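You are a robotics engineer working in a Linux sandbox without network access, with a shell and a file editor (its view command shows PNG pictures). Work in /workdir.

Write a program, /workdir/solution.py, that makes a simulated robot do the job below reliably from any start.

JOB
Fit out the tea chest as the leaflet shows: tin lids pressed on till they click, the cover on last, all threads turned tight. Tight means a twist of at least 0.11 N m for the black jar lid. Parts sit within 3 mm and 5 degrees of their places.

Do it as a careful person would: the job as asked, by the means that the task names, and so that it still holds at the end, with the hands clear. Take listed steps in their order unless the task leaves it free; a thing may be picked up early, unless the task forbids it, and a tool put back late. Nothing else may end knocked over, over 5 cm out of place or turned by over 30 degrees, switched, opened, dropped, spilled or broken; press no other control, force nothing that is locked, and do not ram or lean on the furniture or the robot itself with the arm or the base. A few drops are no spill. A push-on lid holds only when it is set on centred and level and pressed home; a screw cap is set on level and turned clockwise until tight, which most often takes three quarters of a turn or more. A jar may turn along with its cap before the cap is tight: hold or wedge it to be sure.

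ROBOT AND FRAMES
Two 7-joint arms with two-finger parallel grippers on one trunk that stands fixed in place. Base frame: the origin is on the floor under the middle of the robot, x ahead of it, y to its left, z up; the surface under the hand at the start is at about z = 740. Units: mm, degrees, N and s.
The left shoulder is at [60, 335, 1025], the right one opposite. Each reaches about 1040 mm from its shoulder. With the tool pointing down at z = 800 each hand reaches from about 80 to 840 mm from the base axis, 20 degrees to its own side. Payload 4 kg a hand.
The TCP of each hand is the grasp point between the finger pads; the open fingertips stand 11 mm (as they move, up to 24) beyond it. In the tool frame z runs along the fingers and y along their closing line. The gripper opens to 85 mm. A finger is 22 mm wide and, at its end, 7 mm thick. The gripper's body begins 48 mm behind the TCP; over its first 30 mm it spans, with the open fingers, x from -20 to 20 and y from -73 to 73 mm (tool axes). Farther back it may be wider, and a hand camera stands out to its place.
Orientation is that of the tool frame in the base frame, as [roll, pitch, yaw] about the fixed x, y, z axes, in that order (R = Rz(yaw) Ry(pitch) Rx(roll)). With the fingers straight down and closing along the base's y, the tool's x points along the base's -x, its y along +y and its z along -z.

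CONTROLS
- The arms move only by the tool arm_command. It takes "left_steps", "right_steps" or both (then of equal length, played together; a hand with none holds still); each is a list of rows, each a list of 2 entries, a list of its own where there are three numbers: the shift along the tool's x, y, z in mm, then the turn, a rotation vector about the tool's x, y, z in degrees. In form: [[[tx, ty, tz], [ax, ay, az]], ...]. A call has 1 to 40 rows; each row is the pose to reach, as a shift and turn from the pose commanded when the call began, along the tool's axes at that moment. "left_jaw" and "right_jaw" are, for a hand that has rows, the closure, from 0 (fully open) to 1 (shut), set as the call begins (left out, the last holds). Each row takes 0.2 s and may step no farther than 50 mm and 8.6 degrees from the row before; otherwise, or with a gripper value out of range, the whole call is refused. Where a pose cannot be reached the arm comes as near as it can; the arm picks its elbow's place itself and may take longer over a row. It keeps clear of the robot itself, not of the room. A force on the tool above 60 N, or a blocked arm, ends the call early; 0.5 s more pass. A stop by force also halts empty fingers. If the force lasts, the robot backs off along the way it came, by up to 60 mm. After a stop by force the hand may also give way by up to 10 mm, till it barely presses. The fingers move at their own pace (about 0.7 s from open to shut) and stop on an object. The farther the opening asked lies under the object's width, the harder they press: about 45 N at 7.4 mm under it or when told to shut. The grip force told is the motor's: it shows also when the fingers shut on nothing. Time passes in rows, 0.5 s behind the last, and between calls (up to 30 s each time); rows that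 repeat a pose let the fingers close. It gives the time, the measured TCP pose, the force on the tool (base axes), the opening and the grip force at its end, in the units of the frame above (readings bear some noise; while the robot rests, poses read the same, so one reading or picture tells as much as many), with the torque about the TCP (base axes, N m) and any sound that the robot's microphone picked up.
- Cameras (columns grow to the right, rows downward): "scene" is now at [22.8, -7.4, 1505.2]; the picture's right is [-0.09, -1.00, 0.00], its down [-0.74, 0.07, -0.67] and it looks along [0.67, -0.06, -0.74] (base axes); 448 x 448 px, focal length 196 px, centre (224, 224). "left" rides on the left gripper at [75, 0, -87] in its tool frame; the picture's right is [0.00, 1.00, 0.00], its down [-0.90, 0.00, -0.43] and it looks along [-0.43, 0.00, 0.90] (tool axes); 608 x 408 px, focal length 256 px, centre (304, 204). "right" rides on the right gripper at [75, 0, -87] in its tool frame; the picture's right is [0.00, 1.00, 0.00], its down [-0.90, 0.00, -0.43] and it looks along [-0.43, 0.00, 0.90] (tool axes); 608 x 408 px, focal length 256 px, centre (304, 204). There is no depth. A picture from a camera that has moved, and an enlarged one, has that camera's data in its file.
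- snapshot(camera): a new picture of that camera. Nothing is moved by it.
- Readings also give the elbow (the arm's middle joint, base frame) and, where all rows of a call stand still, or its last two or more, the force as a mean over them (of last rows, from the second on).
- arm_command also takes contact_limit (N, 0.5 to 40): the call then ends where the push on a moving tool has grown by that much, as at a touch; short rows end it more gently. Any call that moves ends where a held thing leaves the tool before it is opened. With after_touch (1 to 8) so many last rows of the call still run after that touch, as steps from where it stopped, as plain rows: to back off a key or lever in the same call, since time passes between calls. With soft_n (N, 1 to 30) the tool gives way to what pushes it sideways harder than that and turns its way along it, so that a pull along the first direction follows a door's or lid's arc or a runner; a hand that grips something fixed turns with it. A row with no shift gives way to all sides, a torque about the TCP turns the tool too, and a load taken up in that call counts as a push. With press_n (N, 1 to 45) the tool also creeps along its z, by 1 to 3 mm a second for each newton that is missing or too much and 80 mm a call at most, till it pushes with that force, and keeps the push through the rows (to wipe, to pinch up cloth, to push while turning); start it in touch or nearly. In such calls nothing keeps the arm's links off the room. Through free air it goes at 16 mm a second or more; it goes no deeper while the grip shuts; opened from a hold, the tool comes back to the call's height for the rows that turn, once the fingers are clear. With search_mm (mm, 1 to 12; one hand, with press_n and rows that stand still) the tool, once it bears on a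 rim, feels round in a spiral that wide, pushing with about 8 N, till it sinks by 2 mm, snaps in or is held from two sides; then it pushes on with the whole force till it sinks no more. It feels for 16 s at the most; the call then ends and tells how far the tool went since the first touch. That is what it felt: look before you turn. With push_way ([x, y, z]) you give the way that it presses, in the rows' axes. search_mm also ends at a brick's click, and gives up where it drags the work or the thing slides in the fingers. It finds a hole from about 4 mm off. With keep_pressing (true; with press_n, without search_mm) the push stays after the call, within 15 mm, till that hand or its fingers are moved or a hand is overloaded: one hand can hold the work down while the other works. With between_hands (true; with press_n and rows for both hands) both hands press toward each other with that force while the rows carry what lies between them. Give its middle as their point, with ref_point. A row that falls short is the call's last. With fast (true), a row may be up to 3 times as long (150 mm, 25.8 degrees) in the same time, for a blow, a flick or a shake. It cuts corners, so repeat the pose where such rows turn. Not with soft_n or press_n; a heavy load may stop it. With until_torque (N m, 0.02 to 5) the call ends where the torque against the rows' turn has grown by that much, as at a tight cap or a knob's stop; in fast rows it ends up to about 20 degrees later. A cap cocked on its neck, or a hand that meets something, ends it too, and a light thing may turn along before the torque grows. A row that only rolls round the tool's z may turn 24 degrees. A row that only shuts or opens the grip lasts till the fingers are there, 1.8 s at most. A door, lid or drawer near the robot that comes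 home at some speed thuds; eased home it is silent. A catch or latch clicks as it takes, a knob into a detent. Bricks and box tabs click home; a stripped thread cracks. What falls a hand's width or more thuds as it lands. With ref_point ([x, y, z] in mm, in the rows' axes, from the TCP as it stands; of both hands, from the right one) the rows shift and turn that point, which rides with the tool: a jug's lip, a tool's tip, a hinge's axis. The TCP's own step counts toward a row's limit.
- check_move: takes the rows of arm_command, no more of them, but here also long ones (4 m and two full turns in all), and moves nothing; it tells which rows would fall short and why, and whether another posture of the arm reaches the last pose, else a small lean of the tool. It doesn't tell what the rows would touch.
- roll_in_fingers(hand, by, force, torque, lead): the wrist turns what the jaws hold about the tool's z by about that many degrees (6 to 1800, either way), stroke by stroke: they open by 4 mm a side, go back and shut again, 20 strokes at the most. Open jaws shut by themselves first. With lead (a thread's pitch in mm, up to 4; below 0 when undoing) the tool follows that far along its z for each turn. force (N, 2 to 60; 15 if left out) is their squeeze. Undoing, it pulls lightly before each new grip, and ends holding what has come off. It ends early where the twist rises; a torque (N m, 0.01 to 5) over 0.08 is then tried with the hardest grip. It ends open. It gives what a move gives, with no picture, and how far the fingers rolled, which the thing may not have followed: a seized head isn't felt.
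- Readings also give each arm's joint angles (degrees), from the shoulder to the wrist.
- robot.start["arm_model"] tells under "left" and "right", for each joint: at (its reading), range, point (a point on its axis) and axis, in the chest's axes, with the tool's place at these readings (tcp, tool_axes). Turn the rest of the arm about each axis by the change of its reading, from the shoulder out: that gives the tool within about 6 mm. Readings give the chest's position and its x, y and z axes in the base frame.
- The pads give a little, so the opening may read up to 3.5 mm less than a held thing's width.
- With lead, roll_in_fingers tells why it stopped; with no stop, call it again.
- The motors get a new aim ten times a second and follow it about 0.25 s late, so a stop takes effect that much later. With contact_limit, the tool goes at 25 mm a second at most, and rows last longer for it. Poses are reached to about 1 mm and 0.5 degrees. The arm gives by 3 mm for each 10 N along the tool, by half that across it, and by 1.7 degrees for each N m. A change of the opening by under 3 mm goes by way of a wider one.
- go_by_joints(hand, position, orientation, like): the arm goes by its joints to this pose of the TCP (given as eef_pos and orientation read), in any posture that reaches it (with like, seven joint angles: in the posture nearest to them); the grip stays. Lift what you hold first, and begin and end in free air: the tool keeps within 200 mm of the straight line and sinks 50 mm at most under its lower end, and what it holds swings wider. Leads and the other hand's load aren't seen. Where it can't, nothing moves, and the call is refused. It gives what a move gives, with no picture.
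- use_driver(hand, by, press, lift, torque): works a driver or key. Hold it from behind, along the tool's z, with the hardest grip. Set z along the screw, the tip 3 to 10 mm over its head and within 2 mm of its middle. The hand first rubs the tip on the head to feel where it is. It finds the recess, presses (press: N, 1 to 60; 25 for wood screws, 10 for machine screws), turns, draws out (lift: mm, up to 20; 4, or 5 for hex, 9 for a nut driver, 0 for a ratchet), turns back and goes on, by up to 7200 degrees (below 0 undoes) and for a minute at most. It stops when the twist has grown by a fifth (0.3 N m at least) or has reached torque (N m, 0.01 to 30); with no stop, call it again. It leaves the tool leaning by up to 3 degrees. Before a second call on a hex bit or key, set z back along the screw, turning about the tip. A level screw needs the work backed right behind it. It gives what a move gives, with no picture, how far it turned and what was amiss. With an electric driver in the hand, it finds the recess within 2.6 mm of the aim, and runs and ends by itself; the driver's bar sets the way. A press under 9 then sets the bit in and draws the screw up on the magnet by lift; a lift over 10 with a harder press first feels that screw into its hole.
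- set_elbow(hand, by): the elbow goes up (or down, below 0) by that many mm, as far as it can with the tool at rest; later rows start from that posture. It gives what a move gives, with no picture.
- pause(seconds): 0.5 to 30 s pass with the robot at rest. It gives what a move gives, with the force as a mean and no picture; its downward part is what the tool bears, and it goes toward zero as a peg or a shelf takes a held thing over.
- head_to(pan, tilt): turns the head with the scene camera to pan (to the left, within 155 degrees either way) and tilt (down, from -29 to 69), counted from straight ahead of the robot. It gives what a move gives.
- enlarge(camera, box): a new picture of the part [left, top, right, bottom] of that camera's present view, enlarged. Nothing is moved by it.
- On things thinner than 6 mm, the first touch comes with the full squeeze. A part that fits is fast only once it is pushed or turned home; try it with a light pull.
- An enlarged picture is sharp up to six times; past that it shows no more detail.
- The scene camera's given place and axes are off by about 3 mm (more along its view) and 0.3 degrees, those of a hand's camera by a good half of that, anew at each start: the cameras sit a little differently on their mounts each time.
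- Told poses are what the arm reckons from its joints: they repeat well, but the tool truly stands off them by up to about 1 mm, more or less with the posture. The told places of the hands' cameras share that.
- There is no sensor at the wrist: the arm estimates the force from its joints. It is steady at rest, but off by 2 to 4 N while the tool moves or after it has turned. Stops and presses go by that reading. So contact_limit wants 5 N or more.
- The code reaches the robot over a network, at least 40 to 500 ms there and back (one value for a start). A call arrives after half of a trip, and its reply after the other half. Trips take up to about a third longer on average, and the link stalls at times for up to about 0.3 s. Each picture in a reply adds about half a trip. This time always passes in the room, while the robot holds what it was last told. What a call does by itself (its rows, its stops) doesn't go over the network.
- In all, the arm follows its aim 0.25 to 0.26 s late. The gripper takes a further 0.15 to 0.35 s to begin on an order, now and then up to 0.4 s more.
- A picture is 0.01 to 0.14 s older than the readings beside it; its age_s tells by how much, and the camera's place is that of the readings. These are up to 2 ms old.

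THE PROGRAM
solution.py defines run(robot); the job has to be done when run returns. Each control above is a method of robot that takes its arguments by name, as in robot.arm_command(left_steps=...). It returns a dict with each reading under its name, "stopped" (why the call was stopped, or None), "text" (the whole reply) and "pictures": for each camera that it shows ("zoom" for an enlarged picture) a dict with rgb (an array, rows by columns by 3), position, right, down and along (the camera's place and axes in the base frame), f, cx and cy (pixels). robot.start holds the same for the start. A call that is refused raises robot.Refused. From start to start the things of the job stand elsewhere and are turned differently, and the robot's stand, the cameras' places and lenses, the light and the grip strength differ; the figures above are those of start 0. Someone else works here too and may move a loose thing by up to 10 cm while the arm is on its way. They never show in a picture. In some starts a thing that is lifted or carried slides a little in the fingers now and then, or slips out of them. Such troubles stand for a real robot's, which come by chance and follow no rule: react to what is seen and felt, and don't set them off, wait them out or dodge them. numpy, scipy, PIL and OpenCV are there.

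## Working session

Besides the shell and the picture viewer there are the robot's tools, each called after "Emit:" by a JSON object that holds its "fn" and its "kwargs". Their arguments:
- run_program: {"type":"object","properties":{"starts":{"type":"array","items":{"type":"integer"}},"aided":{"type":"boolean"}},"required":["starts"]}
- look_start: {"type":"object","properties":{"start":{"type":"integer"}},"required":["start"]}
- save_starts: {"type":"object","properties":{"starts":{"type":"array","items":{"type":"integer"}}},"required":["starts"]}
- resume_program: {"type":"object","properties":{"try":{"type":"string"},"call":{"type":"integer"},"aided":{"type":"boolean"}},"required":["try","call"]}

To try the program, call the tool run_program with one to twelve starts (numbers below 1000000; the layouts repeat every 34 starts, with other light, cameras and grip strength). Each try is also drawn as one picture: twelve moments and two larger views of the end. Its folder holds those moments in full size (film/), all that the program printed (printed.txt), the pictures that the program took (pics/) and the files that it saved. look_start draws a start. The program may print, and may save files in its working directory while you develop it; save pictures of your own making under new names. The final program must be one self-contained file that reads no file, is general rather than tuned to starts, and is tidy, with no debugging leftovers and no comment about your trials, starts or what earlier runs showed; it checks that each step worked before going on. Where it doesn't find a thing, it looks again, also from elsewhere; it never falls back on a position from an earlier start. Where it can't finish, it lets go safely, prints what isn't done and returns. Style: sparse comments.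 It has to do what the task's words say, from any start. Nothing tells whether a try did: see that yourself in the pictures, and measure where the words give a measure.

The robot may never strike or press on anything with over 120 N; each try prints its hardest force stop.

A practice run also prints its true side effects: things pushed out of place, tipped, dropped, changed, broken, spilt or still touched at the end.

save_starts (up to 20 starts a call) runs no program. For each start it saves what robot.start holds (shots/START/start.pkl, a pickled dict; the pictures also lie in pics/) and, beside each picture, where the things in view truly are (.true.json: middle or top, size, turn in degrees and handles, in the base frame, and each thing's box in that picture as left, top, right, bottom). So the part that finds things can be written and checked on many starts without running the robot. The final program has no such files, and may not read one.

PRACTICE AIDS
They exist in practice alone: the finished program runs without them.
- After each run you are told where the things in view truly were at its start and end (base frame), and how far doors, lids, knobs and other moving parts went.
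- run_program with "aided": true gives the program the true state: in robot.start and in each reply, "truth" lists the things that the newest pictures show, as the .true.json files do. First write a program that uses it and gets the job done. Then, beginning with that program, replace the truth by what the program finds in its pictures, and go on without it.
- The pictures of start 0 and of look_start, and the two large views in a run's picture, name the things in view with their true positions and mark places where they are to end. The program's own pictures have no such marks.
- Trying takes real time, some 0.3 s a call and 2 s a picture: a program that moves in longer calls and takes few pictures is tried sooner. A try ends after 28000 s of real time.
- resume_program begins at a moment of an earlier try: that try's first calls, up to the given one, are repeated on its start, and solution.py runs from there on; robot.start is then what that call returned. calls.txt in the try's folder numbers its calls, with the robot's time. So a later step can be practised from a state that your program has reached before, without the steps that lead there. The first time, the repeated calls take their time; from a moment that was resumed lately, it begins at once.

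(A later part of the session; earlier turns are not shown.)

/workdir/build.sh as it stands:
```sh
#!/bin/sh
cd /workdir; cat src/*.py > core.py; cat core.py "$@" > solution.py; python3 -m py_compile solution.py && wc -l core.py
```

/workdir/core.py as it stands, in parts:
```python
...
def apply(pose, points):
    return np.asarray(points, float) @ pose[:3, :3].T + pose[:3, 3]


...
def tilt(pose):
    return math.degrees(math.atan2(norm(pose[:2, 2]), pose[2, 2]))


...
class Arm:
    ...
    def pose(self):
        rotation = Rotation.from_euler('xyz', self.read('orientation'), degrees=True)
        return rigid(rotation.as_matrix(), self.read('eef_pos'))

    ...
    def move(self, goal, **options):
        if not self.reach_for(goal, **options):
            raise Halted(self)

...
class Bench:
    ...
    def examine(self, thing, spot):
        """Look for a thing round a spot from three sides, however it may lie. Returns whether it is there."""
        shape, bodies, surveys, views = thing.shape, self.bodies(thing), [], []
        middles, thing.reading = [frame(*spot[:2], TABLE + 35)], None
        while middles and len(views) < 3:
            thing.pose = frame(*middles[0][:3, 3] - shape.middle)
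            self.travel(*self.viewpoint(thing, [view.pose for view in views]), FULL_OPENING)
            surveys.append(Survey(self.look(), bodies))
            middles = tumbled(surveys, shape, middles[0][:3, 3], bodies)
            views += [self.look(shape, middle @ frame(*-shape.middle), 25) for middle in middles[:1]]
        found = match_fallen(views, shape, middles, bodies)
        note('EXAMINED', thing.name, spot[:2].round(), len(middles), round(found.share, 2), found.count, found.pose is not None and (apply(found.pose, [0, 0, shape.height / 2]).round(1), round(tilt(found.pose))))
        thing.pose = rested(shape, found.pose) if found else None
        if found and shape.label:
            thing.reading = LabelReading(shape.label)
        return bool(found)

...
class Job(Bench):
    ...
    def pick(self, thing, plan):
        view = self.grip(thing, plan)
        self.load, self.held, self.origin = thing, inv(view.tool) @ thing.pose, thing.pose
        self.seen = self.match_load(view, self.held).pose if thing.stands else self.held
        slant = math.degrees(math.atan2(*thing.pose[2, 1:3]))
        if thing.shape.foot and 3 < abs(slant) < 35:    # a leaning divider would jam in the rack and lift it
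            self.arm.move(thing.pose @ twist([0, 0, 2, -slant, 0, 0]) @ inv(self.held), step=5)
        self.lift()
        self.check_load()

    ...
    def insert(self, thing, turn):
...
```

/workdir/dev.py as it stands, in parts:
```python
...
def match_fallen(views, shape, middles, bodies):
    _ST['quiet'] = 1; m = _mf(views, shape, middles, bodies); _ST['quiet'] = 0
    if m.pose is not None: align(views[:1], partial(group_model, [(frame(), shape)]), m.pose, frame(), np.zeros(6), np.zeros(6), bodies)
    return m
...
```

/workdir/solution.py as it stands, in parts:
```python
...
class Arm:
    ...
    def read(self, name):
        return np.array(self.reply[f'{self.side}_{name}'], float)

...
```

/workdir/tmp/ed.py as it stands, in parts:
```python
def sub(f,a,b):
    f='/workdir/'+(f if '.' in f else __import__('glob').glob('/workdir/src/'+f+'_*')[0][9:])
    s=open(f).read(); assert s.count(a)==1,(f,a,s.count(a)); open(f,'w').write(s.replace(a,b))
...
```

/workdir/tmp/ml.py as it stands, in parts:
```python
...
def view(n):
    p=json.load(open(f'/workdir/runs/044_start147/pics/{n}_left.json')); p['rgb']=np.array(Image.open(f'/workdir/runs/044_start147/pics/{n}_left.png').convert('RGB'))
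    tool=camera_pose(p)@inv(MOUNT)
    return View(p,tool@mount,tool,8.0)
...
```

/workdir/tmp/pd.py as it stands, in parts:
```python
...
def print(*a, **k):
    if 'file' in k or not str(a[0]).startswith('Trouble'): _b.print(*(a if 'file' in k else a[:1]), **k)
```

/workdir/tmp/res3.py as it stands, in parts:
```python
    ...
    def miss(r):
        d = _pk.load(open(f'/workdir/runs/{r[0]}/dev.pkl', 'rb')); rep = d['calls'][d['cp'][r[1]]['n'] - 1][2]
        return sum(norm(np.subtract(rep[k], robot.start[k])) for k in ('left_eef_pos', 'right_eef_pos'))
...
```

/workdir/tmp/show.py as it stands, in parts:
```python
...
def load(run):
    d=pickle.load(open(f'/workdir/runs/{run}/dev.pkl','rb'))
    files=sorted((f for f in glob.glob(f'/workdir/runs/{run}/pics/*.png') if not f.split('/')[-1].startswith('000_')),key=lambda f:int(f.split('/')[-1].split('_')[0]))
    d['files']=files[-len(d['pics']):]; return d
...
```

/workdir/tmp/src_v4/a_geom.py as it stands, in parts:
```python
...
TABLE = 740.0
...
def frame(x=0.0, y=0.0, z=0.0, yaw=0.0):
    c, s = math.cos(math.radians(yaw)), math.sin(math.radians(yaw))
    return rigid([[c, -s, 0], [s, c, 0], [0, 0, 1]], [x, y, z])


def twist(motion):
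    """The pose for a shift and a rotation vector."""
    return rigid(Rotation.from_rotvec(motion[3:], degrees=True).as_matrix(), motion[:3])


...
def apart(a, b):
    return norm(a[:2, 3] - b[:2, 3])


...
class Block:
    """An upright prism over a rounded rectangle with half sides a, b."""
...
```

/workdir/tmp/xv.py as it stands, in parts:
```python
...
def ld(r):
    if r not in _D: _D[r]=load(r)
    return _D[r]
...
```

View /workdir/tmp/m.png

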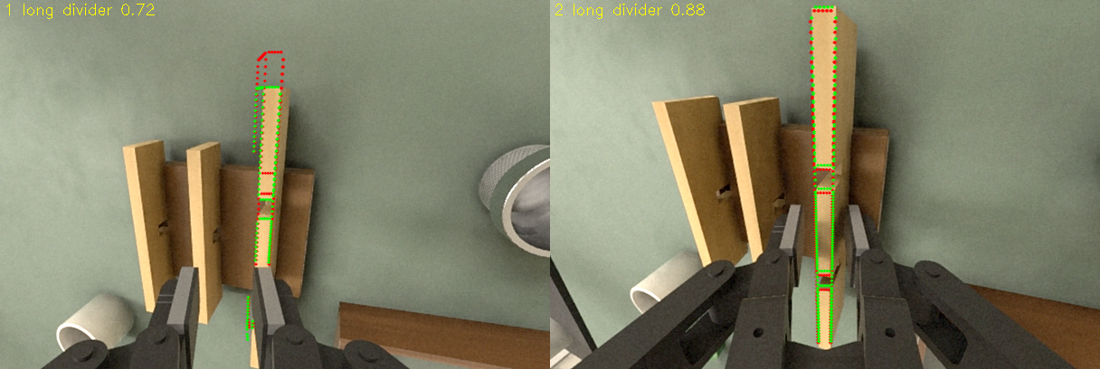

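```bash
cd /workdir && python3 - <<'E'
import pickle,glob,sys
sys.path.insert(0,'.')
from core import *
for f in sorted(glob.glob('runs/050_*/dev.pkl')):
    d=pickle.load(open(f,'rb')); o=[]
    for k,e in enumerate(d['ex']):
        T=e['truth']; p=e['out']
        c=e['spot'] if p is None else apply(p,[0,0,19])
        t=min(T,key=lambda t:norm((np.array(t['centre'])-c)[:2]))
        err=norm((np.array(t['centre'])-c)[:2])
        if p is None:
            if err<50: o.append(f"{k}:miss({err:.0f},t{t['tilt']})")
        elif err>3 or abs(tilt(p)-t['tilt'])>4: o.append(f"{k}:err{err:.0f} t{tilt(p):.0f}/{t['tilt']}")
    print(f[5:15],len(d['ex']),*o)
E
sed -n '/^def tumbled/,$p' src/e_survey.py | sed -n '1,75p'; cat tmp/xv.py | head -30
```

```text
050_start0 5
050_start1 4 0:miss(3,t0)
050_start2 9 1:err12 t89/0 2:miss(6,t0) 4:miss(13,t90) 8:err233 t0/0
050_start3 5 0:miss(2,t0)
050_start4 7 0:err6 t19/0 4:err209 t0/0
050_start5 4 3:err208 t0/0
050_start6 4 0:miss(3,t0)
050_start7 19 0:err6 t20/0 3:err17 t0/0 12:miss(38,t17)
050_start8 8 0:miss(2,t0) 3:err30 t92/0 4:err244 t18/0 5:err240 t0/0
050_start9 6
def tumbled(surveys, shape, spot, bodies):
    """Poses of a shape's middle near a spot, at any tilt, in which it fills the outline of its paints."""
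    random = np.random.default_rng(0)
    hull = shape.hull[0][::1 + len(shape.hull[0]) // 64] - shape.middle

    def rate(turns, places):
        points = hull @ turns.as_matrix().transpose(0, 2, 1)
        places[:, 2] = places[:, 2].clip(TABLE - points[..., 2].min(1), TABLE + 130)
        fills = [survey.fill(shape, points + places[:, None]) for survey in surveys]
        return np.prod(fills, 0) ** (1 / len(surveys)) * (distance(bodies, places + [0, 0, 6]) > 0)

    turns, places = Rotation.random(6000, random), spot + random.normal(0, 12 + shape.radius / 4, (6000, 3))
    if shape is COVER:      # too flat to fall over
        turns = Rotation.from_euler('xyz', random.normal(0, [0.2, 0.2, 9], (6000, 3)))
    best = np.argsort(-rate(turns, places))[:40]
    for spread in np.geomspace(12, 1, 24):
        best = np.repeat(best, 25)
        steps = random.normal(0, spread, (1000, 6)) * np.tile(np.linspace(0, 1, 25), 40)[:, None]
        turns = turns[best] * Rotation.from_rotvec(steps[:, 3:] / [max(25, *hull[:, 1]), shape.radius, shape.radius])
        places = places[best] + steps[:, :3]
        rating = rate(turns, places)
        best = rating.reshape(40, 25).argmax(1) + np.arange(0, 1000, 25)
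    poses = []
    for k in best[np.argsort(-rating[best])]:
        pose = rigid(turns[k].as_matrix(), places[k])
        if rating[k] > 0.33 and all(apart(pose, p) > 8 or abs(pose[:3, 2] @ p[:3, 2]) < 0.97 for p in poses):
            poses.append(pose)
    return poses[:4]


def match_fallen(views, shape, middles, bodies):
    """The best match of a shape at any of these poses of its middle, any way up."""
    flips = [(0, 0)] + [(180, 0)] * (shape is not COVER) + [(90, 0), (-90, 0), (0, 90), (0, -90)] * (shape is JAR)
    angle = 100 / shape.radius
    search = np.array([shape.radius / 10, 2, shape.height / 8,
                       16 if shape.foot else 5, angle, angle * bool(shape.period)])
    model = partial(group_model, [(frame(), replace(shape, loops=shape.loops + shape.marks))])
    slack, best = np.array([1, 1, 1, 0, 0, 0]), Match(None)
    least = 0.55 if shape.height > 20 else 0.76
    for middle, flip in product(middles, flips):
        pose = middle @ twist([0, 0, 0, *flip, 0]) @ frame(*-shape.middle)
        for share in (1, 0.6):
            pose = align(views, model, pose, pose @ frame(*shape.middle), share * search, 2 * search, bodies).pose
        checks = [align([view], model, pose, frame(), slack, slack, bodies) for view in views]
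        count = sum(check.count for check in checks)
        found = Match(pose, sum(check.share * check.count for check in checks) / max(1, count), count)
        clear = distance(bodies, apply(pose, shape.middle) + [0, 0, 5]) > 0
        if clear and found.count * (found.share - least) > best.count * (best.share - least):
            best = found
    return best


def rested(shape, pose):
    """The pose put right where it is nearly upright, or nearly on the table."""
    if tilt(pose) < 4:
        pose = frame(*apply(pose, shape.middle) - shape.middle, heading(pose))
    for level in (TABLE, TABLE + shape.foot):
        if shape.underside(pose) < level + 4:
            return raised(pose, level - shape.underside(pose))
    return pose


class LabelReading:
    """Gathers from several views which way a label faces, as a turn from its thing's -y."""

    def __init__(self, label):
        points, ways = beads(label.outline, 1.5)
        self.columns = np.stack([points + along * ways + [0, 0, height] for along, height in label.probes], 1)
        self.normals = np.cross(ways, [0, 0, 1])
        self.turns = np.arange(0, 360, label.step)
        angles = np.degrees(np.arctan2(points[:, 0], -points[:, 1]))
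        self.covers = abs(wrap(angles - self.turns[:, None])) < label.half_angle
        self.votes = np.zeros(len(self.turns))
        self.hint = np.zeros(len(self.turns))   # votes from afar, which only tell where to look

from show import *
import time
np.set_printoptions(suppress=True,linewidth=200)
_D={}
def ld(r):
    if r not in _D: _D[r]=load(r)
    return _D[r]
def head(t):
    h=t['head']; return View(dict(rgb=cv2.imdecode(h['png'],1),f=h['focal'],cx=h['centre'][0]+.5,cy=h['centre'][1]+.5),h['pose'])
def truth(e): return min(e['truth'],key=lambda t:norm(np.subtract(t['centre'],e['spot'])),default=None)
if __name__=='__main__':
    ims=[]
    for a in sys.argv[1:]:
        r,k=a.split(':'); d=ld(r)
        if k[0]=='h':
            im=np.uint8(head(d['trk'][int(k[1:])]).rgb)[...,::-1]; cv2.imwrite('/workdir/tmp/m.png',im); sys.exit()
        e=d['ex'][int(k)]; t=truth(e); print(a,e['name'],e['spot'].round(),t and (t['centre'],t['tilt']),[n for n,(p,_) in e['poses'].items() if p is None])
        ims+=[draw(view(d,v),SH[e['name']],[],[],a) for v in e['views'] if v['wide']][:1]
    sheet(ims,3,.7)
```

```bash
cd /workdir/tmp && python3 - <<'E'
from ed import *
sub('h','''        slant = math.degrees(math.atan2(*thing.pose[2, 1:3]))
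        if thing.shape.foot and 3 < abs(slant) < 35:    # a leaning divider would jam in the rack and lift it
            self.arm.move(thing.pose @ twist([0, 0, 2, -slant, 0, 0]) @ inv(self.held), step=5)
''','')
sub('g','''        middles, thing.reading = [frame(*spot[:2], TABLE + 35)], None
''','''        expected = [pose @ frame(*shape.middle) for pose in (thing.pose, self.origin)
                    if pose is not None and apart(pose, frame(*spot)) < 40]
        middles, thing.reading = [frame(*spot[:2], TABLE + 35)], None
''')
sub('g',"found = match_fallen(views, shape, middles, bodies)","found = match_fallen(views, shape, expected + middles, bodies)")
E
cd ..; ./build.sh dev.py; grep -A2 "^def apart" src/a_geom.py; cd tmp; cat > xe.py <<'E'
from xv import *
import glob
from multiprocessing import Pool
def one(r):
    d=ld(r); o=[]
    rack=[t[0] for t in d['cp']['left short divider']['things'][2:4] if t[0] is not None]+[f['out'] for f in d['fits'] if 'divider' in f['name'] and not f['doubt'][4] and f['share']>.85 and tilt(f['out'])<1]
    for k,e in enumerate(d['ex']):
        sh=SH[e['name']]; B=[(p,[Block(**b) for b in bs]) for p,bs in e['bodies']]
        V=[view(d,v) for v in e['views'] if not v['wide']]
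        ex=sorted([p for p in rack if apart(p,frame(*e['spot']))<40],key=lambda p:apart(p,frame(*e['spot'])))[:1]
        if not ex: continue
        old=[] if e['out'] is None else [e['out']]
        a=match_fallen(V,sh,[p@frame(*sh.middle) for p in old],B); b=match_fallen(V,sh,[p@frame(*sh.middle) for p in ex+old],B)
        s=lambda m: f"t{tilt(m.pose):.0f}/{m.share:.2f}" if m else '-'
        if not old or not b or abs(tilt(old[0])-tilt(b.pose))>3 or 4<tilt(b.pose)<40: o.append(f"{k}:{s(a)}>{s(b)}")
    return r,o
for r,o in Pool(4).map(one,[f'050_start{i}' for i in range(10)]): print(r,*o)
E
python3 xe.py
```

```text
1969 core.py
def apart(a, b):
    return norm(a[:2, 3] - b[:2, 3])
Still running in the background as job /tmp/bash_jobs.1000/4002dec1960e (pid 13416).
```

```bash
kill -- -$(cat /tmp/bash_jobs.1000/4002dec1960e/pid); cd /workdir/tmp; sed -i 's/Pool(4).map(one,/map(one,/; s/print(r,\*o)/print(r,*o,flush=True)/' xe.py; OMP_NUM_THREADS=1 timeout 500 python3 xe.py
```

```text
050_start0
050_start1 0:->t1/0.78
050_start2 2:->t0/0.88 3:->- 4:->- 6:->-
050_start3 0:->t0/0.74
050_start4 0:t1/0.79>t2/0.81 5:t19/0.81>t19/0.81
050_start5
050_start6 0:->t1/0.84
050_start7 0:t19/0.63>t1/0.76 12:->t1/0.77 13:->-
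```

```bash
cd /workdir; ./build.sh dev.py; rm -rf tmp/src_v5; cp -r src tmp/src_v5
```

```text
1969 core.py
```

Emit:
{"fn": "run_program", "kwargs": {"starts": [160,161,162,163,164,165,166,167,168,169]}}

```text
start 160: the program ran to its end; ended at 649 s after 398 calls; force stops 0; side effects: none; picture: runs/052_start160/film.png
truly, at the start (base frame, mm): tea chest middle [558.0, -41.0, 764.0], turned 70.0 degrees; long divider middle [697.0, 220.0, 767.0], turned -92.0 degrees; short divider middle [655.0, 221.0, 767.0], turned -92.0 degrees; short divider middle [613.0, 223.0, 767.0], turned -92.0 degrees; green tea tin middle [660.0, -284.0, 770.0], turned -90.0 degrees; red tea tin middle [776.0, -158.0, 770.0], turned 76.0 degrees; blue tea tin middle [494.0, -339.0, 770.0], turned -171.0 degrees; yellow tea tin middle [726.0, -544.0, 770.0], turned 32.0 degrees; honey jar middle [785.0, -252.0, 770.0], turned -59.0 degrees; drip cup middle [518.0, 198.0, 765.0], turned -4.0 degrees; strainer basket middle [655.0, 445.0, 762.0], turned 117.0 degrees; chest cover middle [843.0, 182.0, 774.0], turned 65.0 degrees; green tin lid middle [764.0, -377.0, 747.0], turned -119.0 degrees; red tin lid middle [674.0, -358.0, 747.0], turned 118.0 degrees; blue tin lid middle [644.0, -503.0, 747.0], turned -12.0 degrees; yellow tin lid middle [539.0, -215.0, 747.0], turned -153.0 degrees
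truly, at the end (base frame, mm): tea chest middle [558.0, -41.0, 764.0], turned 70.0 degrees; long divider middle [558.0, -41.0, 769.0], turned -110.0 degrees; short divider middle [569.0, -12.0, 769.0], turned -20.0 degrees; short divider middle [547.0, -70.0, 769.0], turned -21.0 degrees; green tea tin middle [507.0, -89.0, 780.0], turned 69.0 degrees; red tea tin middle [529.0, -30.0, 780.0], turned 69.0 degrees; blue tea tin middle [551.0, 28.0, 780.0], turned 68.0 degrees; yellow tea tin middle [567.0, -110.0, 780.0], turned 69.0 degrees; honey jar middle [587.0, -52.0, 780.0], turned 69.0 degrees; drip cup middle [608.0, 6.0, 775.0], turned 20.0 degrees; strainer basket middle [609.0, 7.0, 790.0], turned 97.0 degrees; chest cover middle [559.0, -41.0, 814.0], turned 70.0 degrees; green tin lid middle [507.0, -89.0, 808.0], turned -95.0 degrees; red tin lid middle [529.0, -30.0, 808.0], turned 112.0 degrees; blue tin lid middle [551.0, 28.0, 808.0], turned -17.0 degrees; yellow tin lid middle [567.0, -110.0, 808.0], turned -128.0 degrees

start 161: the program ran to its end; ended at 1297 s after 652 calls; force stops 0; side effects: none; picture: runs/052_start161/film.png
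truly, at the start (base frame, mm): tea chest middle [585.0, 32.0, 764.0], turned -168.0 degrees; long divider middle [682.0, 231.0, 767.0], turned -116.0 degrees; short divider middle [644.0, 249.0, 767.0], turned -116.0 degrees; short divider middle [607.0, 268.0, 767.0], turned -116.0 degrees; green tea tin middle [654.0, -299.0, 770.0], turned 3.0 degrees; red tea tin middle [571.0, -242.0, 770.0], turned -93.0 degrees; blue tea tin middle [396.0, -316.0, 770.0], turned 80.0 degrees; yellow tea tin middle [573.0, -133.0, 770.0], turned 83.0 degrees; honey jar middle [698.0, -147.0, 770.0], turned 101.0 degrees; drip cup middle [772.0, 431.0, 765.0], turned 171.0 degrees; strainer basket middle [529.0, 409.0, 762.0], turned -8.0 degrees; chest cover middle [833.0, 195.0, 774.0], turned 87.0 degrees; green tin lid middle [475.0, -431.0, 747.0], turned 145.0 degrees; red tin lid middle [771.0, -519.0, 747.0], turned 123.0 degrees; blue tin lid middle [732.0, -419.0, 747.0], turned 161.0 degrees; yellow tin lid middle [754.0, -319.0, 747.0], turned 64.0 degrees
truly, at the end (base frame, mm): tea chest middle [585.0, 33.0, 764.0], turned -168.0 degrees; long divider middle [585.0, 32.0, 769.0], turned -168.0 degrees; short divider middle [615.0, 39.0, 769.0], turned -78.0 degrees; short divider middle [554.0, 26.0, 769.0], turned -77.0 degrees; green tea tin middle [652.0, 16.0, 780.0], turned -167.0 degrees; blue tea tin middle [532.0, -10.0, 780.0], turned -169.0 degrees; yellow tea tin middle [640.0, 76.0, 780.0], turned -167.0 degrees; honey jar middle [579.0, 63.0, 780.0], turned -168.0 degrees; drip cup middle [518.0, 50.0, 775.0], turned 168.0 degrees; strainer basket middle [518.0, 50.0, 790.0], turned -11.0 degrees; chest cover middle [585.0, 33.0, 814.0],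 turned 12.0 degrees; green tin lid middle [652.0, 16.0, 808.0], turned 172.0 degrees; red tin lid middle [591.0, 3.0, 808.0], turned 162.0 degrees; blue tin lid middle [532.0, -10.0, 808.0], turned 68.0 degrees; yellow tin lid middle [640.0, 76.0, 808.0], turned 91.0 degrees; black jar lid middle [579.0, 63.0, 808.0], turned -103.0 degrees
Trouble with the honey jar: the honey jar is not in the fingers.
Trouble with the black jar lid: the black jar lid was not found.
Trouble with the blue lid: the right arm did not get through (stopped in row 17 (right hand): the held thing left the tool; the commanded pose is now the measured one).
Trouble with the blue lid: it found no way there; nothing moved.
Trouble with the blue lid: it found no way there; nothing moved.
Trouble with the red lid: the right arm did not get through (stopped in row 14 (right hand): the held thing left the tool; the commanded pose is now the measured one).

start 162: the program ran to its end; ended at 868 s after 423 calls; force stops 0; side effects: none; picture: runs/052_start162/film.png
truly, at the start (base frame, mm): tea chest middle [605.0, 2.0, 764.0], turned -88.0 degrees; long divider middle [567.0, 278.0, 767.0], turned -101.0 degrees; short divider middle [525.0, 286.0, 767.0], turned -101.0 degrees; short divider middle [484.0, 294.0, 767.0], turned -101.0 degrees; green tea tin middle [653.0, -179.0, 770.0], turned 22.0 degrees; red tea tin middle [507.0, -250.0, 770.0], turned -90.0 degrees; blue tea tin middle [362.0, -305.0, 770.0], turned 31.0 degrees; yellow tea tin middle [459.0, -167.0, 770.0], turned -134.0 degrees; honey jar middle [745.0, -37.0, 770.0], turned -25.0 degrees; drip cup middle [740.0, 440.0, 765.0], turned -70.0 degrees; strainer basket middle [656.0, 436.0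, 762.0], turned -9.0 degrees; chest cover middle [834.0, 168.0, 774.0], turned 29.0 degrees; green tin lid middle [505.0, -335.0, 747.0], turned 148.0 degrees; red tin lid middle [632.0, -370.0, 747.0], turned -105.0 degrees; blue tin lid middle [622.0, -287.0, 747.0], turned 115.0 degrees; yellow tin lid middle [447.0, -495.0, 747.0], turned 62.0 degrees
truly, at the end (base frame, mm): tea chest middle [605.0, 2.0, 764.0], turned -88.0 degrees; long divider middle [606.0, 2.0, 769.0], turned -88.0 degrees; short divider middle [605.0, 33.0, 769.0], turned 2.0 degrees; short divider middle [606.0, -30.0, 769.0], turned -178.0 degrees; green tea tin middle [634.0, 65.0, 780.0], turned -87.0 degrees; red tea tin middle [636.0, 2.0, 780.0], turned -87.0 degrees; blue tea tin middle [640.0, -59.0, 780.0], turned -87.0 degrees; yellow tea tin middle [573.0, 63.0, 780.0], turned -88.0 degrees; honey jar middle [575.0, 0.0, 780.0], turned -89.0 degrees; drip cup middle [577.0, -61.0, 775.0], turned -23.0 degrees; strainer basket middle [576.0, -61.0, 790.0], turned -22.0 degrees; chest cover middle [605.0, 2.0, 814.0], turned 92.0 degrees; green tin lid middle [634.0, 65.0, 808.0], turned 150.0 degrees; red tin lid middle [636.0, 2.0, 808.0], turned -103.0 degrees; blue tin lid middle [640.0, -59.0, 808.0], turned 150.0 degrees; yellow tin lid middle [573.0, 63.0, 808.0], turned 64.0 degrees
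Trouble with the honey jar: the honey jar was not found.
Trouble with the blue lid: the blue lid was not found.

start 163: the program ran to its end; ended at 664 s after 409 calls; force stops 0; side effects: none; picture: runs/052_start163/film.png
truly, at the start (base frame, mm): tea chest middle [486.0, -47.0, 764.0], turned 74.0 degrees; long divider middle [605.0, 202.0, 767.0], turned -67.0 degrees; short divider middle [566.0, 186.0, 767.0], turned -67.0 degrees; short divider middle [527.0, 170.0, 767.0], turned -67.0 degrees; green tea tin middle [641.0, -484.0, 770.0], turned -150.0 degrees; red tea tin middle [371.0, -376.0, 770.0], turned 138.0 degrees; blue tea tin middle [486.0, -311.0, 770.0], turned -35.0 degrees; yellow tea tin middle [652.0, -611.0, 770.0], turned -4.0 degrees; honey jar middle [706.0, -196.0, 770.0], turned 68.0 degrees; drip cup middle [515.0, 349.0, 765.0], turned 20.0 degrees; strainer basket middle [731.0, 206.0, 762.0], turned -73.0 degrees; chest cover middle [836.0, 46.0, 774.0], turned 152.0 degrees; green tin lid middle [750.0, -357.0, 747.0], turned 104.0 degrees; red tin lid middle [581.0, -387.0, 747.0], turned -21.0 degrees; blue tin lid middle [750.0, -614.0, 747.0], turned -150.0 degrees; yellow tin lid middle [601.0, -226.0, 747.0], turned 116.0 degrees
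truly, at the end (base frame, mm): tea chest middle [486.0, -46.0, 764.0], turned 72.0 degrees; long divider middle [486.0, -46.0, 769.0], turned -108.0 degrees; short divider middle [496.0, -16.0, 769.0], turned -18.0 degrees; short divider middle [476.0, -76.0, 769.0], turned -18.0 degrees; green tea tin middle [439.0, -96.0, 780.0], turned 72.0 degrees; red tea tin middle [458.0, -38.0, 780.0], turned 73.0 degrees; blue tea tin middle [476.0, 22.0, 780.0], turned 73.0 degrees; yellow tea tin middle [496.0, -116.0, 780.0], turned 74.0 degrees; honey jar middle [515.0, -56.0, 780.0], turned 71.0 degrees; drip cup middle [535.0, 3.0, 775.0], turned 33.0 degrees; strainer basket middle [535.0, 4.0, 790.0], turned -121.0 degrees; chest cover middle [486.0, -47.0, 814.0], turned 72.0 degrees; green tin lid middle [439.0, -96.0, 808.0], turned 131.0 degrees; red tin lid middle [458.0, -38.0, 808.0], turned -24.0 degrees; blue tin lid middle [476.0, 22.0, 808.0], turned 177.0 degrees; yellow tin lid middle [496.0, -116.0, 808.0], turned 112.0 degrees

start 164: the program ran to its end; ended at 714 s after 401 calls; force stops 0; side effects: none; picture: runs/052_start164/film.png
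truly, at the start (base frame, mm): tea chest middle [540.0, -7.0, 764.0], turned -4.0 degrees; long divider middle [705.0, 181.0, 767.0], turned -70.0 degrees; short divider middle [665.0, 167.0, 767.0], turned -70.0 degrees; short divider middle [626.0, 153.0, 767.0], turned -70.0 degrees; green tea tin middle [605.0, -537.0, 770.0], turned -91.0 degrees; red tea tin middle [552.0, -158.0, 770.0], turned -75.0 degrees; blue tea tin middle [785.0, -422.0, 770.0], turned 149.0 degrees; yellow tea tin middle [685.0, -604.0, 770.0], turned 105.0 degrees; honey jar middle [698.0, -459.0, 770.0], turned -130.0 degrees; drip cup middle [471.0, 126.0, 765.0], turned -148.0 degrees; strainer basket middle [683.0, 351.0, 762.0], turned 120.0 degrees; chest cover middle [900.0, 135.0, 774.0], turned -85.0 degrees; green tin lid middle [763.0, -250.0, 747.0], turned -24.0 degrees; red tin lid middle [495.0, -450.0, 747.0], turned 53.0 degrees; blue tin lid middle [482.0, -300.0, 747.0], turned 152.0 degrees; yellow tin lid middle [799.0, -603.0, 747.0], turned 146.0 degrees
truly, at the end (base frame, mm): tea chest middle [540.0, -7.0, 764.0], turned -5.0 degrees; long divider middle [541.0, -7.0, 769.0], turned -5.0 degrees; short divider middle [572.0, -10.0, 769.0], turned -95.0 degrees; short divider middle [510.0, -5.0, 769.0], turned -95.0 degrees; green tea tin middle [482.0, 30.0, 780.0], turned -5.0 degrees; red tea tin middle [543.0, 24.0, 780.0], turned -5.0 degrees; blue tea tin middle [605.0, 19.0, 780.0], turned -6.0 degrees; yellow tea tin middle [477.0, -33.0, 780.0], turned -4.0 degrees; honey jar middle [538.0, -38.0, 780.0], turned -6.0 degrees; drip cup middle [600.0, -44.0, 775.0], turned -152.0 degrees; strainer basket middle [600.0, -44.0, 790.0], turned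 145.0 degrees; chest cover middle [541.0, -7.0, 814.0], turned 175.0 degrees; green tin lid middle [482.0, 30.0, 808.0], turned -73.0 degrees; red tin lid middle [543.0, 24.0, 808.0], turned 49.0 degrees; blue tin lid middle [605.0, 19.0, 808.0], turned 147.0 degrees; yellow tin lid middle [477.0, -33.0, 808.0], turned 112.0 degrees

start 165: the program ran to its end; ended at 810 s after 468 calls; force stops 0; side effects: none; picture: runs/052_start165/film.png
truly, at the start (base frame, mm): tea chest middle [587.0, -13.0, 764.0], turned 88.0 degrees; long divider middle [611.0, 259.0, 767.0], turned -86.0 degrees; short divider middle [569.0, 256.0, 767.0], turned -86.0 degrees; short divider middle [527.0, 253.0, 767.0], turned -86.0 degrees; green tea tin middle [753.0, 28.0, 770.0], turned -162.0 degrees; red tea tin middle [425.0, 9.0, 770.0], turned -169.0 degrees; blue tea tin middle [688.0, -277.0, 770.0], turned -138.0 degrees; yellow tea tin middle [417.0, -351.0, 770.0], turned 19.0 degrees; honey jar middle [539.0, -294.0, 770.0], turned -9.0 degrees; drip cup middle [745.0, 376.0, 765.0], turned -9.0 degrees; strainer basket middle [652.0, 417.0, 762.0], turned 113.0 degrees; chest cover middle [819.0, 205.0, 774.0], turned 97.0 degrees; red tin lid middle [644.0, -453.0, 747.0], turned -30.0 degrees; blue tin lid middle [561.0, -549.0, 747.0], turned 119.0 degrees; yellow tin lid middle [602.0, -220.0, 747.0], turned -83.0 degrees; black jar lid middle [470.0, -196.0, 747.0], turned 0.0 degrees
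truly, at the end (base frame, mm): tea chest middle [587.0, -12.0, 764.0], turned 85.0 degrees; long divider middle [586.0, -11.0, 769.0], turned -95.0 degrees; short divider middle [584.0, -43.0, 769.0], turned -6.0 degrees; short divider middle [589.0, 20.0, 769.0], turned -5.0 degrees; green tea tin middle [550.0, -71.0, 780.0], turned 84.0 degrees; red tea tin middle [557.0, -9.0, 780.0], turned 85.0 degrees; blue tea tin middle [562.0, 53.0, 780.0], turned 85.0 degrees; yellow tea tin middle [613.0, -76.0, 780.0], turned 85.0 degrees; honey jar middle [618.0, -15.0, 780.0], turned 84.0 degrees; drip cup middle [623.0, 48.0, 775.0], turned 16.0 degrees; strainer basket middle [623.0, 48.0, 790.0], turned 107.0 degrees; chest cover middle [586.0, -11.0, 814.0], turned 85.0 degrees; green tin lid middle [550.0, -71.0, 808.0], turned -71.0 degrees; red tin lid middle [557.0, -9.0, 808.0], turned -36.0 degrees; blue tin lid middle [562.0, 53.0, 808.0], turned 114.0 degrees; yellow tin lid middle [613.0, -76.0, 808.0], turned -43.0 degrees
Trouble with the yellow tin: the right arm did not get through (stopped in row 8 (right hand): the held thing left the tool; the commanded pose is now the measured one).

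start 166: the program ran to its end; ended at 742 s after 416 calls; force stops 0; side effects: none; picture: runs/052_start166/film.png
truly, at the start (base frame, mm): tea chest middle [542.0, 155.0, 764.0], turned 175.0 degrees; long divider middle [650.0, 347.0, 767.0], turned -78.0 degrees; short divider middle [609.0, 338.0, 767.0], turned -78.0 degrees; short divider middle [568.0, 329.0, 767.0], turned -78.0 degrees; green tea tin middle [596.0, 16.0, 770.0], turned -4.0 degrees; red tea tin middle [716.0, 72.0, 770.0], turned 151.0 degrees; blue tea tin middle [677.0, -220.0, 770.0], turned -42.0 degrees; yellow tea tin middle [412.0, -32.0, 770.0], turned 35.0 degrees; honey jar middle [719.0, -22.0, 770.0], turned 22.0 degrees; drip cup middle [411.0, 331.0, 765.0], turned 133.0 degrees; strainer basket middle [699.0, 536.0, 762.0], turned -138.0 degrees; chest cover middle [842.0, 332.0, 774.0], turned 34.0 degrees; green tin lid middle [747.0, -364.0, 747.0], turned -169.0 degrees; red tin lid middle [370.0, -175.0, 747.0], turned 25.0 degrees; blue tin lid middle [503.0, -1.0, 747.0], turned 61.0 degrees; yellow tin lid middle [592.0, -181.0, 747.0], turned 9.0 degrees
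truly, at the end (base frame, mm): tea chest middle [542.0, 155.0, 764.0], turned 173.0 degrees; long divider middle [542.0, 154.0, 769.0], turned -7.0 degrees; short divider middle [510.0, 159.0, 769.0], turned -97.0 degrees; short divider middle [573.0, 151.0, 769.0], turned -97.0 degrees; green tea tin middle [600.0, 117.0, 780.0], turned 173.0 degrees; blue tea tin middle [477.0, 131.0, 780.0], turned 173.0 degrees; yellow tea tin middle [607.0, 177.0, 780.0], turned 173.0 degrees; honey jar middle [546.0, 185.0, 780.0], turned 173.0 degrees; drip cup middle [484.0, 193.0, 775.0], turned 51.0 degrees; strainer basket middle [484.0, 193.0, 790.0], turned -145.0 degrees; chest cover middle [542.0, 154.0, 814.0], turned -7.0 degrees; green tin lid middle [600.0, 117.0, 808.0], turned -146.0 degrees; red tin lid middle [537.0, 124.0, 808.0], turned 19.0 degrees; blue tin lid middle [477.0, 131.0, 808.0], turned 55.0 degrees; yellow tin lid middle [607.0, 177.0, 808.0], turned -87.0 degrees; black jar lid middle [546.0, 185.0, 808.0], turned -16.0 degrees
Trouble with the strainer: the strainer was not found.

start 167: the program ran to its end; ended at 729 s after 403 calls; force stops 0; side effects: none; picture: runs/052_start167/film.png
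truly, at the start (base frame, mm): tea chest middle [478.0, 12.0, 764.0], turned 175.0 degrees; long divider middle [561.0, 206.0, 767.0], turned -75.0 degrees; short divider middle [521.0, 195.0, 767.0], turned -75.0 degrees; short divider middle [480.0, 184.0, 767.0], turned -75.0 degrees; green tea tin middle [684.0, -157.0, 770.0], turned 130.0 degrees; red tea tin middle [523.0, -140.0, 770.0], turned 59.0 degrees; blue tea tin middle [652.0, -435.0, 770.0], turned 129.0 degrees; yellow tea tin middle [485.0, -223.0, 770.0], turned -105.0 degrees; honey jar middle [735.0, -67.0, 770.0], turned 43.0 degrees; drip cup middle [638.0, 299.0, 765.0], turned -99.0 degrees; strainer basket middle [474.0, 356.0, 762.0], turned 115.0 degrees; chest cover middle [838.0, 131.0, 774.0], turned 152.0 degrees; green tin lid middle [701.0, -256.0, 747.0], turned -145.0 degrees; red tin lid middle [782.0, -571.0, 747.0], turned 81.0 degrees; blue tin lid middle [581.0, -225.0, 747.0], turned 114.0 degrees; yellow tin lid middle [760.0, -453.0, 747.0], turned -11.0 degrees
truly, at the end (base frame, mm): tea chest middle [478.0, 12.0, 764.0], turned 175.0 degrees; long divider middle [477.0, 12.0, 769.0], turned -5.0 degrees; short divider middle [509.0, 9.0, 769.0], turned -95.0 degrees; short divider middle [446.0, 15.0, 769.0], turned -95.0 degrees; green tea tin middle [538.0, -24.0, 780.0], turned 175.0 degrees; red tea tin middle [476.0, -19.0, 780.0], turned 176.0 degrees; blue tea tin middle [413.0, -13.0, 780.0], turned 176.0 degrees; yellow tea tin middle [544.0, 38.0, 780.0], turned 175.0 degrees; honey jar middle [481.0, 43.0, 780.0], turned 174.0 degrees; drip cup middle [420.0, 48.0, 775.0], turned -89.0 degrees; strainer basket middle [419.0, 49.0, 790.0], turned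 66.0 degrees; chest cover middle [478.0, 12.0, 814.0], turned 175.0 degrees; green tin lid middle [538.0, -24.0, 808.0], turned -150.0 degrees; red tin lid middle [476.0, -19.0, 808.0], turned 46.0 degrees; blue tin lid middle [413.0, -13.0, 808.0], turned 109.0 degrees; yellow tin lid middle [544.0, 38.0, 808.0], turned 29.0 degrees

start 168: the program ran to its end; ended at 694 s after 409 calls; force stops 0; side effects: none; picture: runs/052_start168/film.png
truly, at the start (base frame, mm): tea chest middle [603.0, 5.0, 764.0], turned -84.0 degrees; long divider middle [633.0, 244.0, 767.0], turned -72.0 degrees; short divider middle [593.0, 232.0, 767.0], turned -72.0 degrees; short divider middle [553.0, 219.0, 767.0], turned -72.0 degrees; green tea tin middle [504.0, -235.0, 770.0], turned -92.0 degrees; red tea tin middle [373.0, -347.0, 770.0], turned 169.0 degrees; blue tea tin middle [394.0, 24.0, 770.0], turned -56.0 degrees; yellow tea tin middle [591.0, -451.0, 770.0], turned 113.0 degrees; honey jar middle [718.0, -215.0, 770.0], turned -55.0 degrees; drip cup middle [597.0, 441.0, 765.0], turned -143.0 degrees; strainer basket middle [679.0, 516.0, 762.0], turned -4.0 degrees; chest cover middle [799.0, 288.0, 774.0], turned -98.0 degrees; green tin lid middle [738.0, -368.0, 747.0], turned 105.0 degrees; red tin lid middle [450.0, -498.0, 747.0], turned 87.0 degrees; blue tin lid middle [614.0, -207.0, 747.0], turned 0.0 degrees; yellow tin lid middle [733.0, -502.0, 747.0], turned 97.0 degrees
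truly, at the end (base frame, mm): tea chest middle [603.0, 5.0, 764.0], turned -85.0 degrees; long divider middle [603.0, 5.0, 769.0], turned -85.0 degrees; short divider middle [606.0, -27.0, 769.0], turned 5.0 degrees; short divider middle [600.0, 36.0, 769.0], turned 5.0 degrees; green tea tin middle [629.0, 70.0, 780.0], turned -84.0 degrees; blue tea tin middle [640.0, -53.0, 780.0], turned -84.0 degrees; yellow tea tin middle [567.0, 63.0, 780.0], turned -84.0 degrees; honey jar middle [573.0, 1.0, 780.0], turned -86.0 degrees; drip cup middle [579.0, -60.0, 775.0], turned -107.0 degrees; strainer basket middle [578.0, -60.0, 790.0], turned -44.0 degrees; chest cover middle [603.0, 5.0, 814.0], turned -84.0 degrees; green tin lid middle [629.0, 70.0, 808.0], turned 108.0 degrees; red tin lid middle [634.0, 8.0, 808.0], turned 92.0 degrees; blue tin lid middle [640.0, -53.0, 808.0], turned 6.0 degrees; yellow tin lid middle [567.0, 63.0, 808.0], turned 103.0 degrees; black jar lid middle [573.0, 1.0, 808.0], turned 88.0 degrees

start 169: the program ran to its end; ended at 741 s after 423 calls; force stops 0; side effects: none; picture: runs/052_start169/film.png
truly, at the start (base frame, mm): tea chest middle [667.0, 75.0, 764.0], turned -87.0 degrees; long divider middle [637.0, 303.0, 767.0], turned -69.0 degrees; short divider middle [598.0, 288.0, 767.0], turned -69.0 degrees; short divider middle [559.0, 273.0, 767.0], turned -69.0 degrees; green tea tin middle [828.0, -454.0, 770.0], turned 63.0 degrees; red tea tin middle [453.0, 41.0, 770.0], turned -133.0 degrees; blue tea tin middle [546.0, -414.0, 770.0], turned 74.0 degrees; yellow tea tin middle [627.0, -344.0, 770.0], turned -66.0 degrees; honey jar middle [804.0, 153.0, 770.0], turned 11.0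 degrees; drip cup middle [584.0, 459.0, 765.0], turned -94.0 degrees; strainer basket middle [696.0, 485.0, 762.0], turned 161.0 degrees; chest cover middle [844.0, 380.0, 774.0], turned 86.0 degrees; green tin lid middle [614.0, -500.0, 747.0], turned 34.0 degrees; red tin lid middle [566.0, -105.0, 747.0], turned -99.0 degrees; blue tin lid middle [706.0, -104.0, 747.0], turned 159.0 degrees; yellow tin lid middle [611.0, -226.0, 747.0], turned -123.0 degrees
truly, at the end (base frame, mm): tea chest middle [667.0, 75.0, 764.0], turned -88.0 degrees; long divider middle [667.0, 75.0, 769.0], turned -88.0 degrees; short divider middle [666.0, 107.0, 769.0], turned 2.0 degrees; short divider middle [668.0, 44.0, 769.0], turned 2.0 degrees; green tea tin middle [697.0, 138.0, 780.0], turned -88.0 degrees; blue tea tin middle [700.0, 14.0, 780.0], turned -87.0 degrees; yellow tea tin middle [633.0, 135.0, 780.0], turned -88.0 degrees; honey jar middle [636.0, 73.0, 780.0], turned -89.0 degrees; drip cup middle [639.0, 12.0, 775.0], turned -92.0 degrees; strainer basket middle [638.0, 11.0, 790.0], turned -167.0 degrees; chest cover middle [667.0, 75.0, 814.0], turned 92.0 degrees; green tin lid middle [697.0, 138.0, 808.0], turned 51.0 degrees; red tin lid middle [698.0, 77.0, 808.0], turned -97.0 degrees; blue tin lid middle [700.0, 14.0, 808.0], turned 162.0 degrees; yellow tin lid middle [633.0, 135.0, 808.0], turned 14.0 degrees; black jar lid middle [636.0, 73.0, 808.0], turned -72.0 degrees
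```

```bash
cd /workdir && ./final.sh && wc -l solution.py && python3 -c "import ast;ast.parse(open('solution.py').read())" && grep -n "open(\|pickle\|note(\|checkpoint\|truth" solution.py | head -20; cat final.sh
```

```text
1949 solution.py
#!/bin/sh
cd /workdir; cat src/*.py | python3 -c "
import sys,re
s=sys.stdin.read().replace('def note(*words):\n    pass\n\n\n','')
print(re.sub(r'(?m)^ +(note|checkpoint)\(.*\n','',s).rstrip())" > solution.py; python3 -m py_compile solution.py && wc -l solution.py; awk 'length>120{print FILENAME": "FNR": "length}' solution.py; python3 -m pyflakes solution.py 2>/dev/null
```

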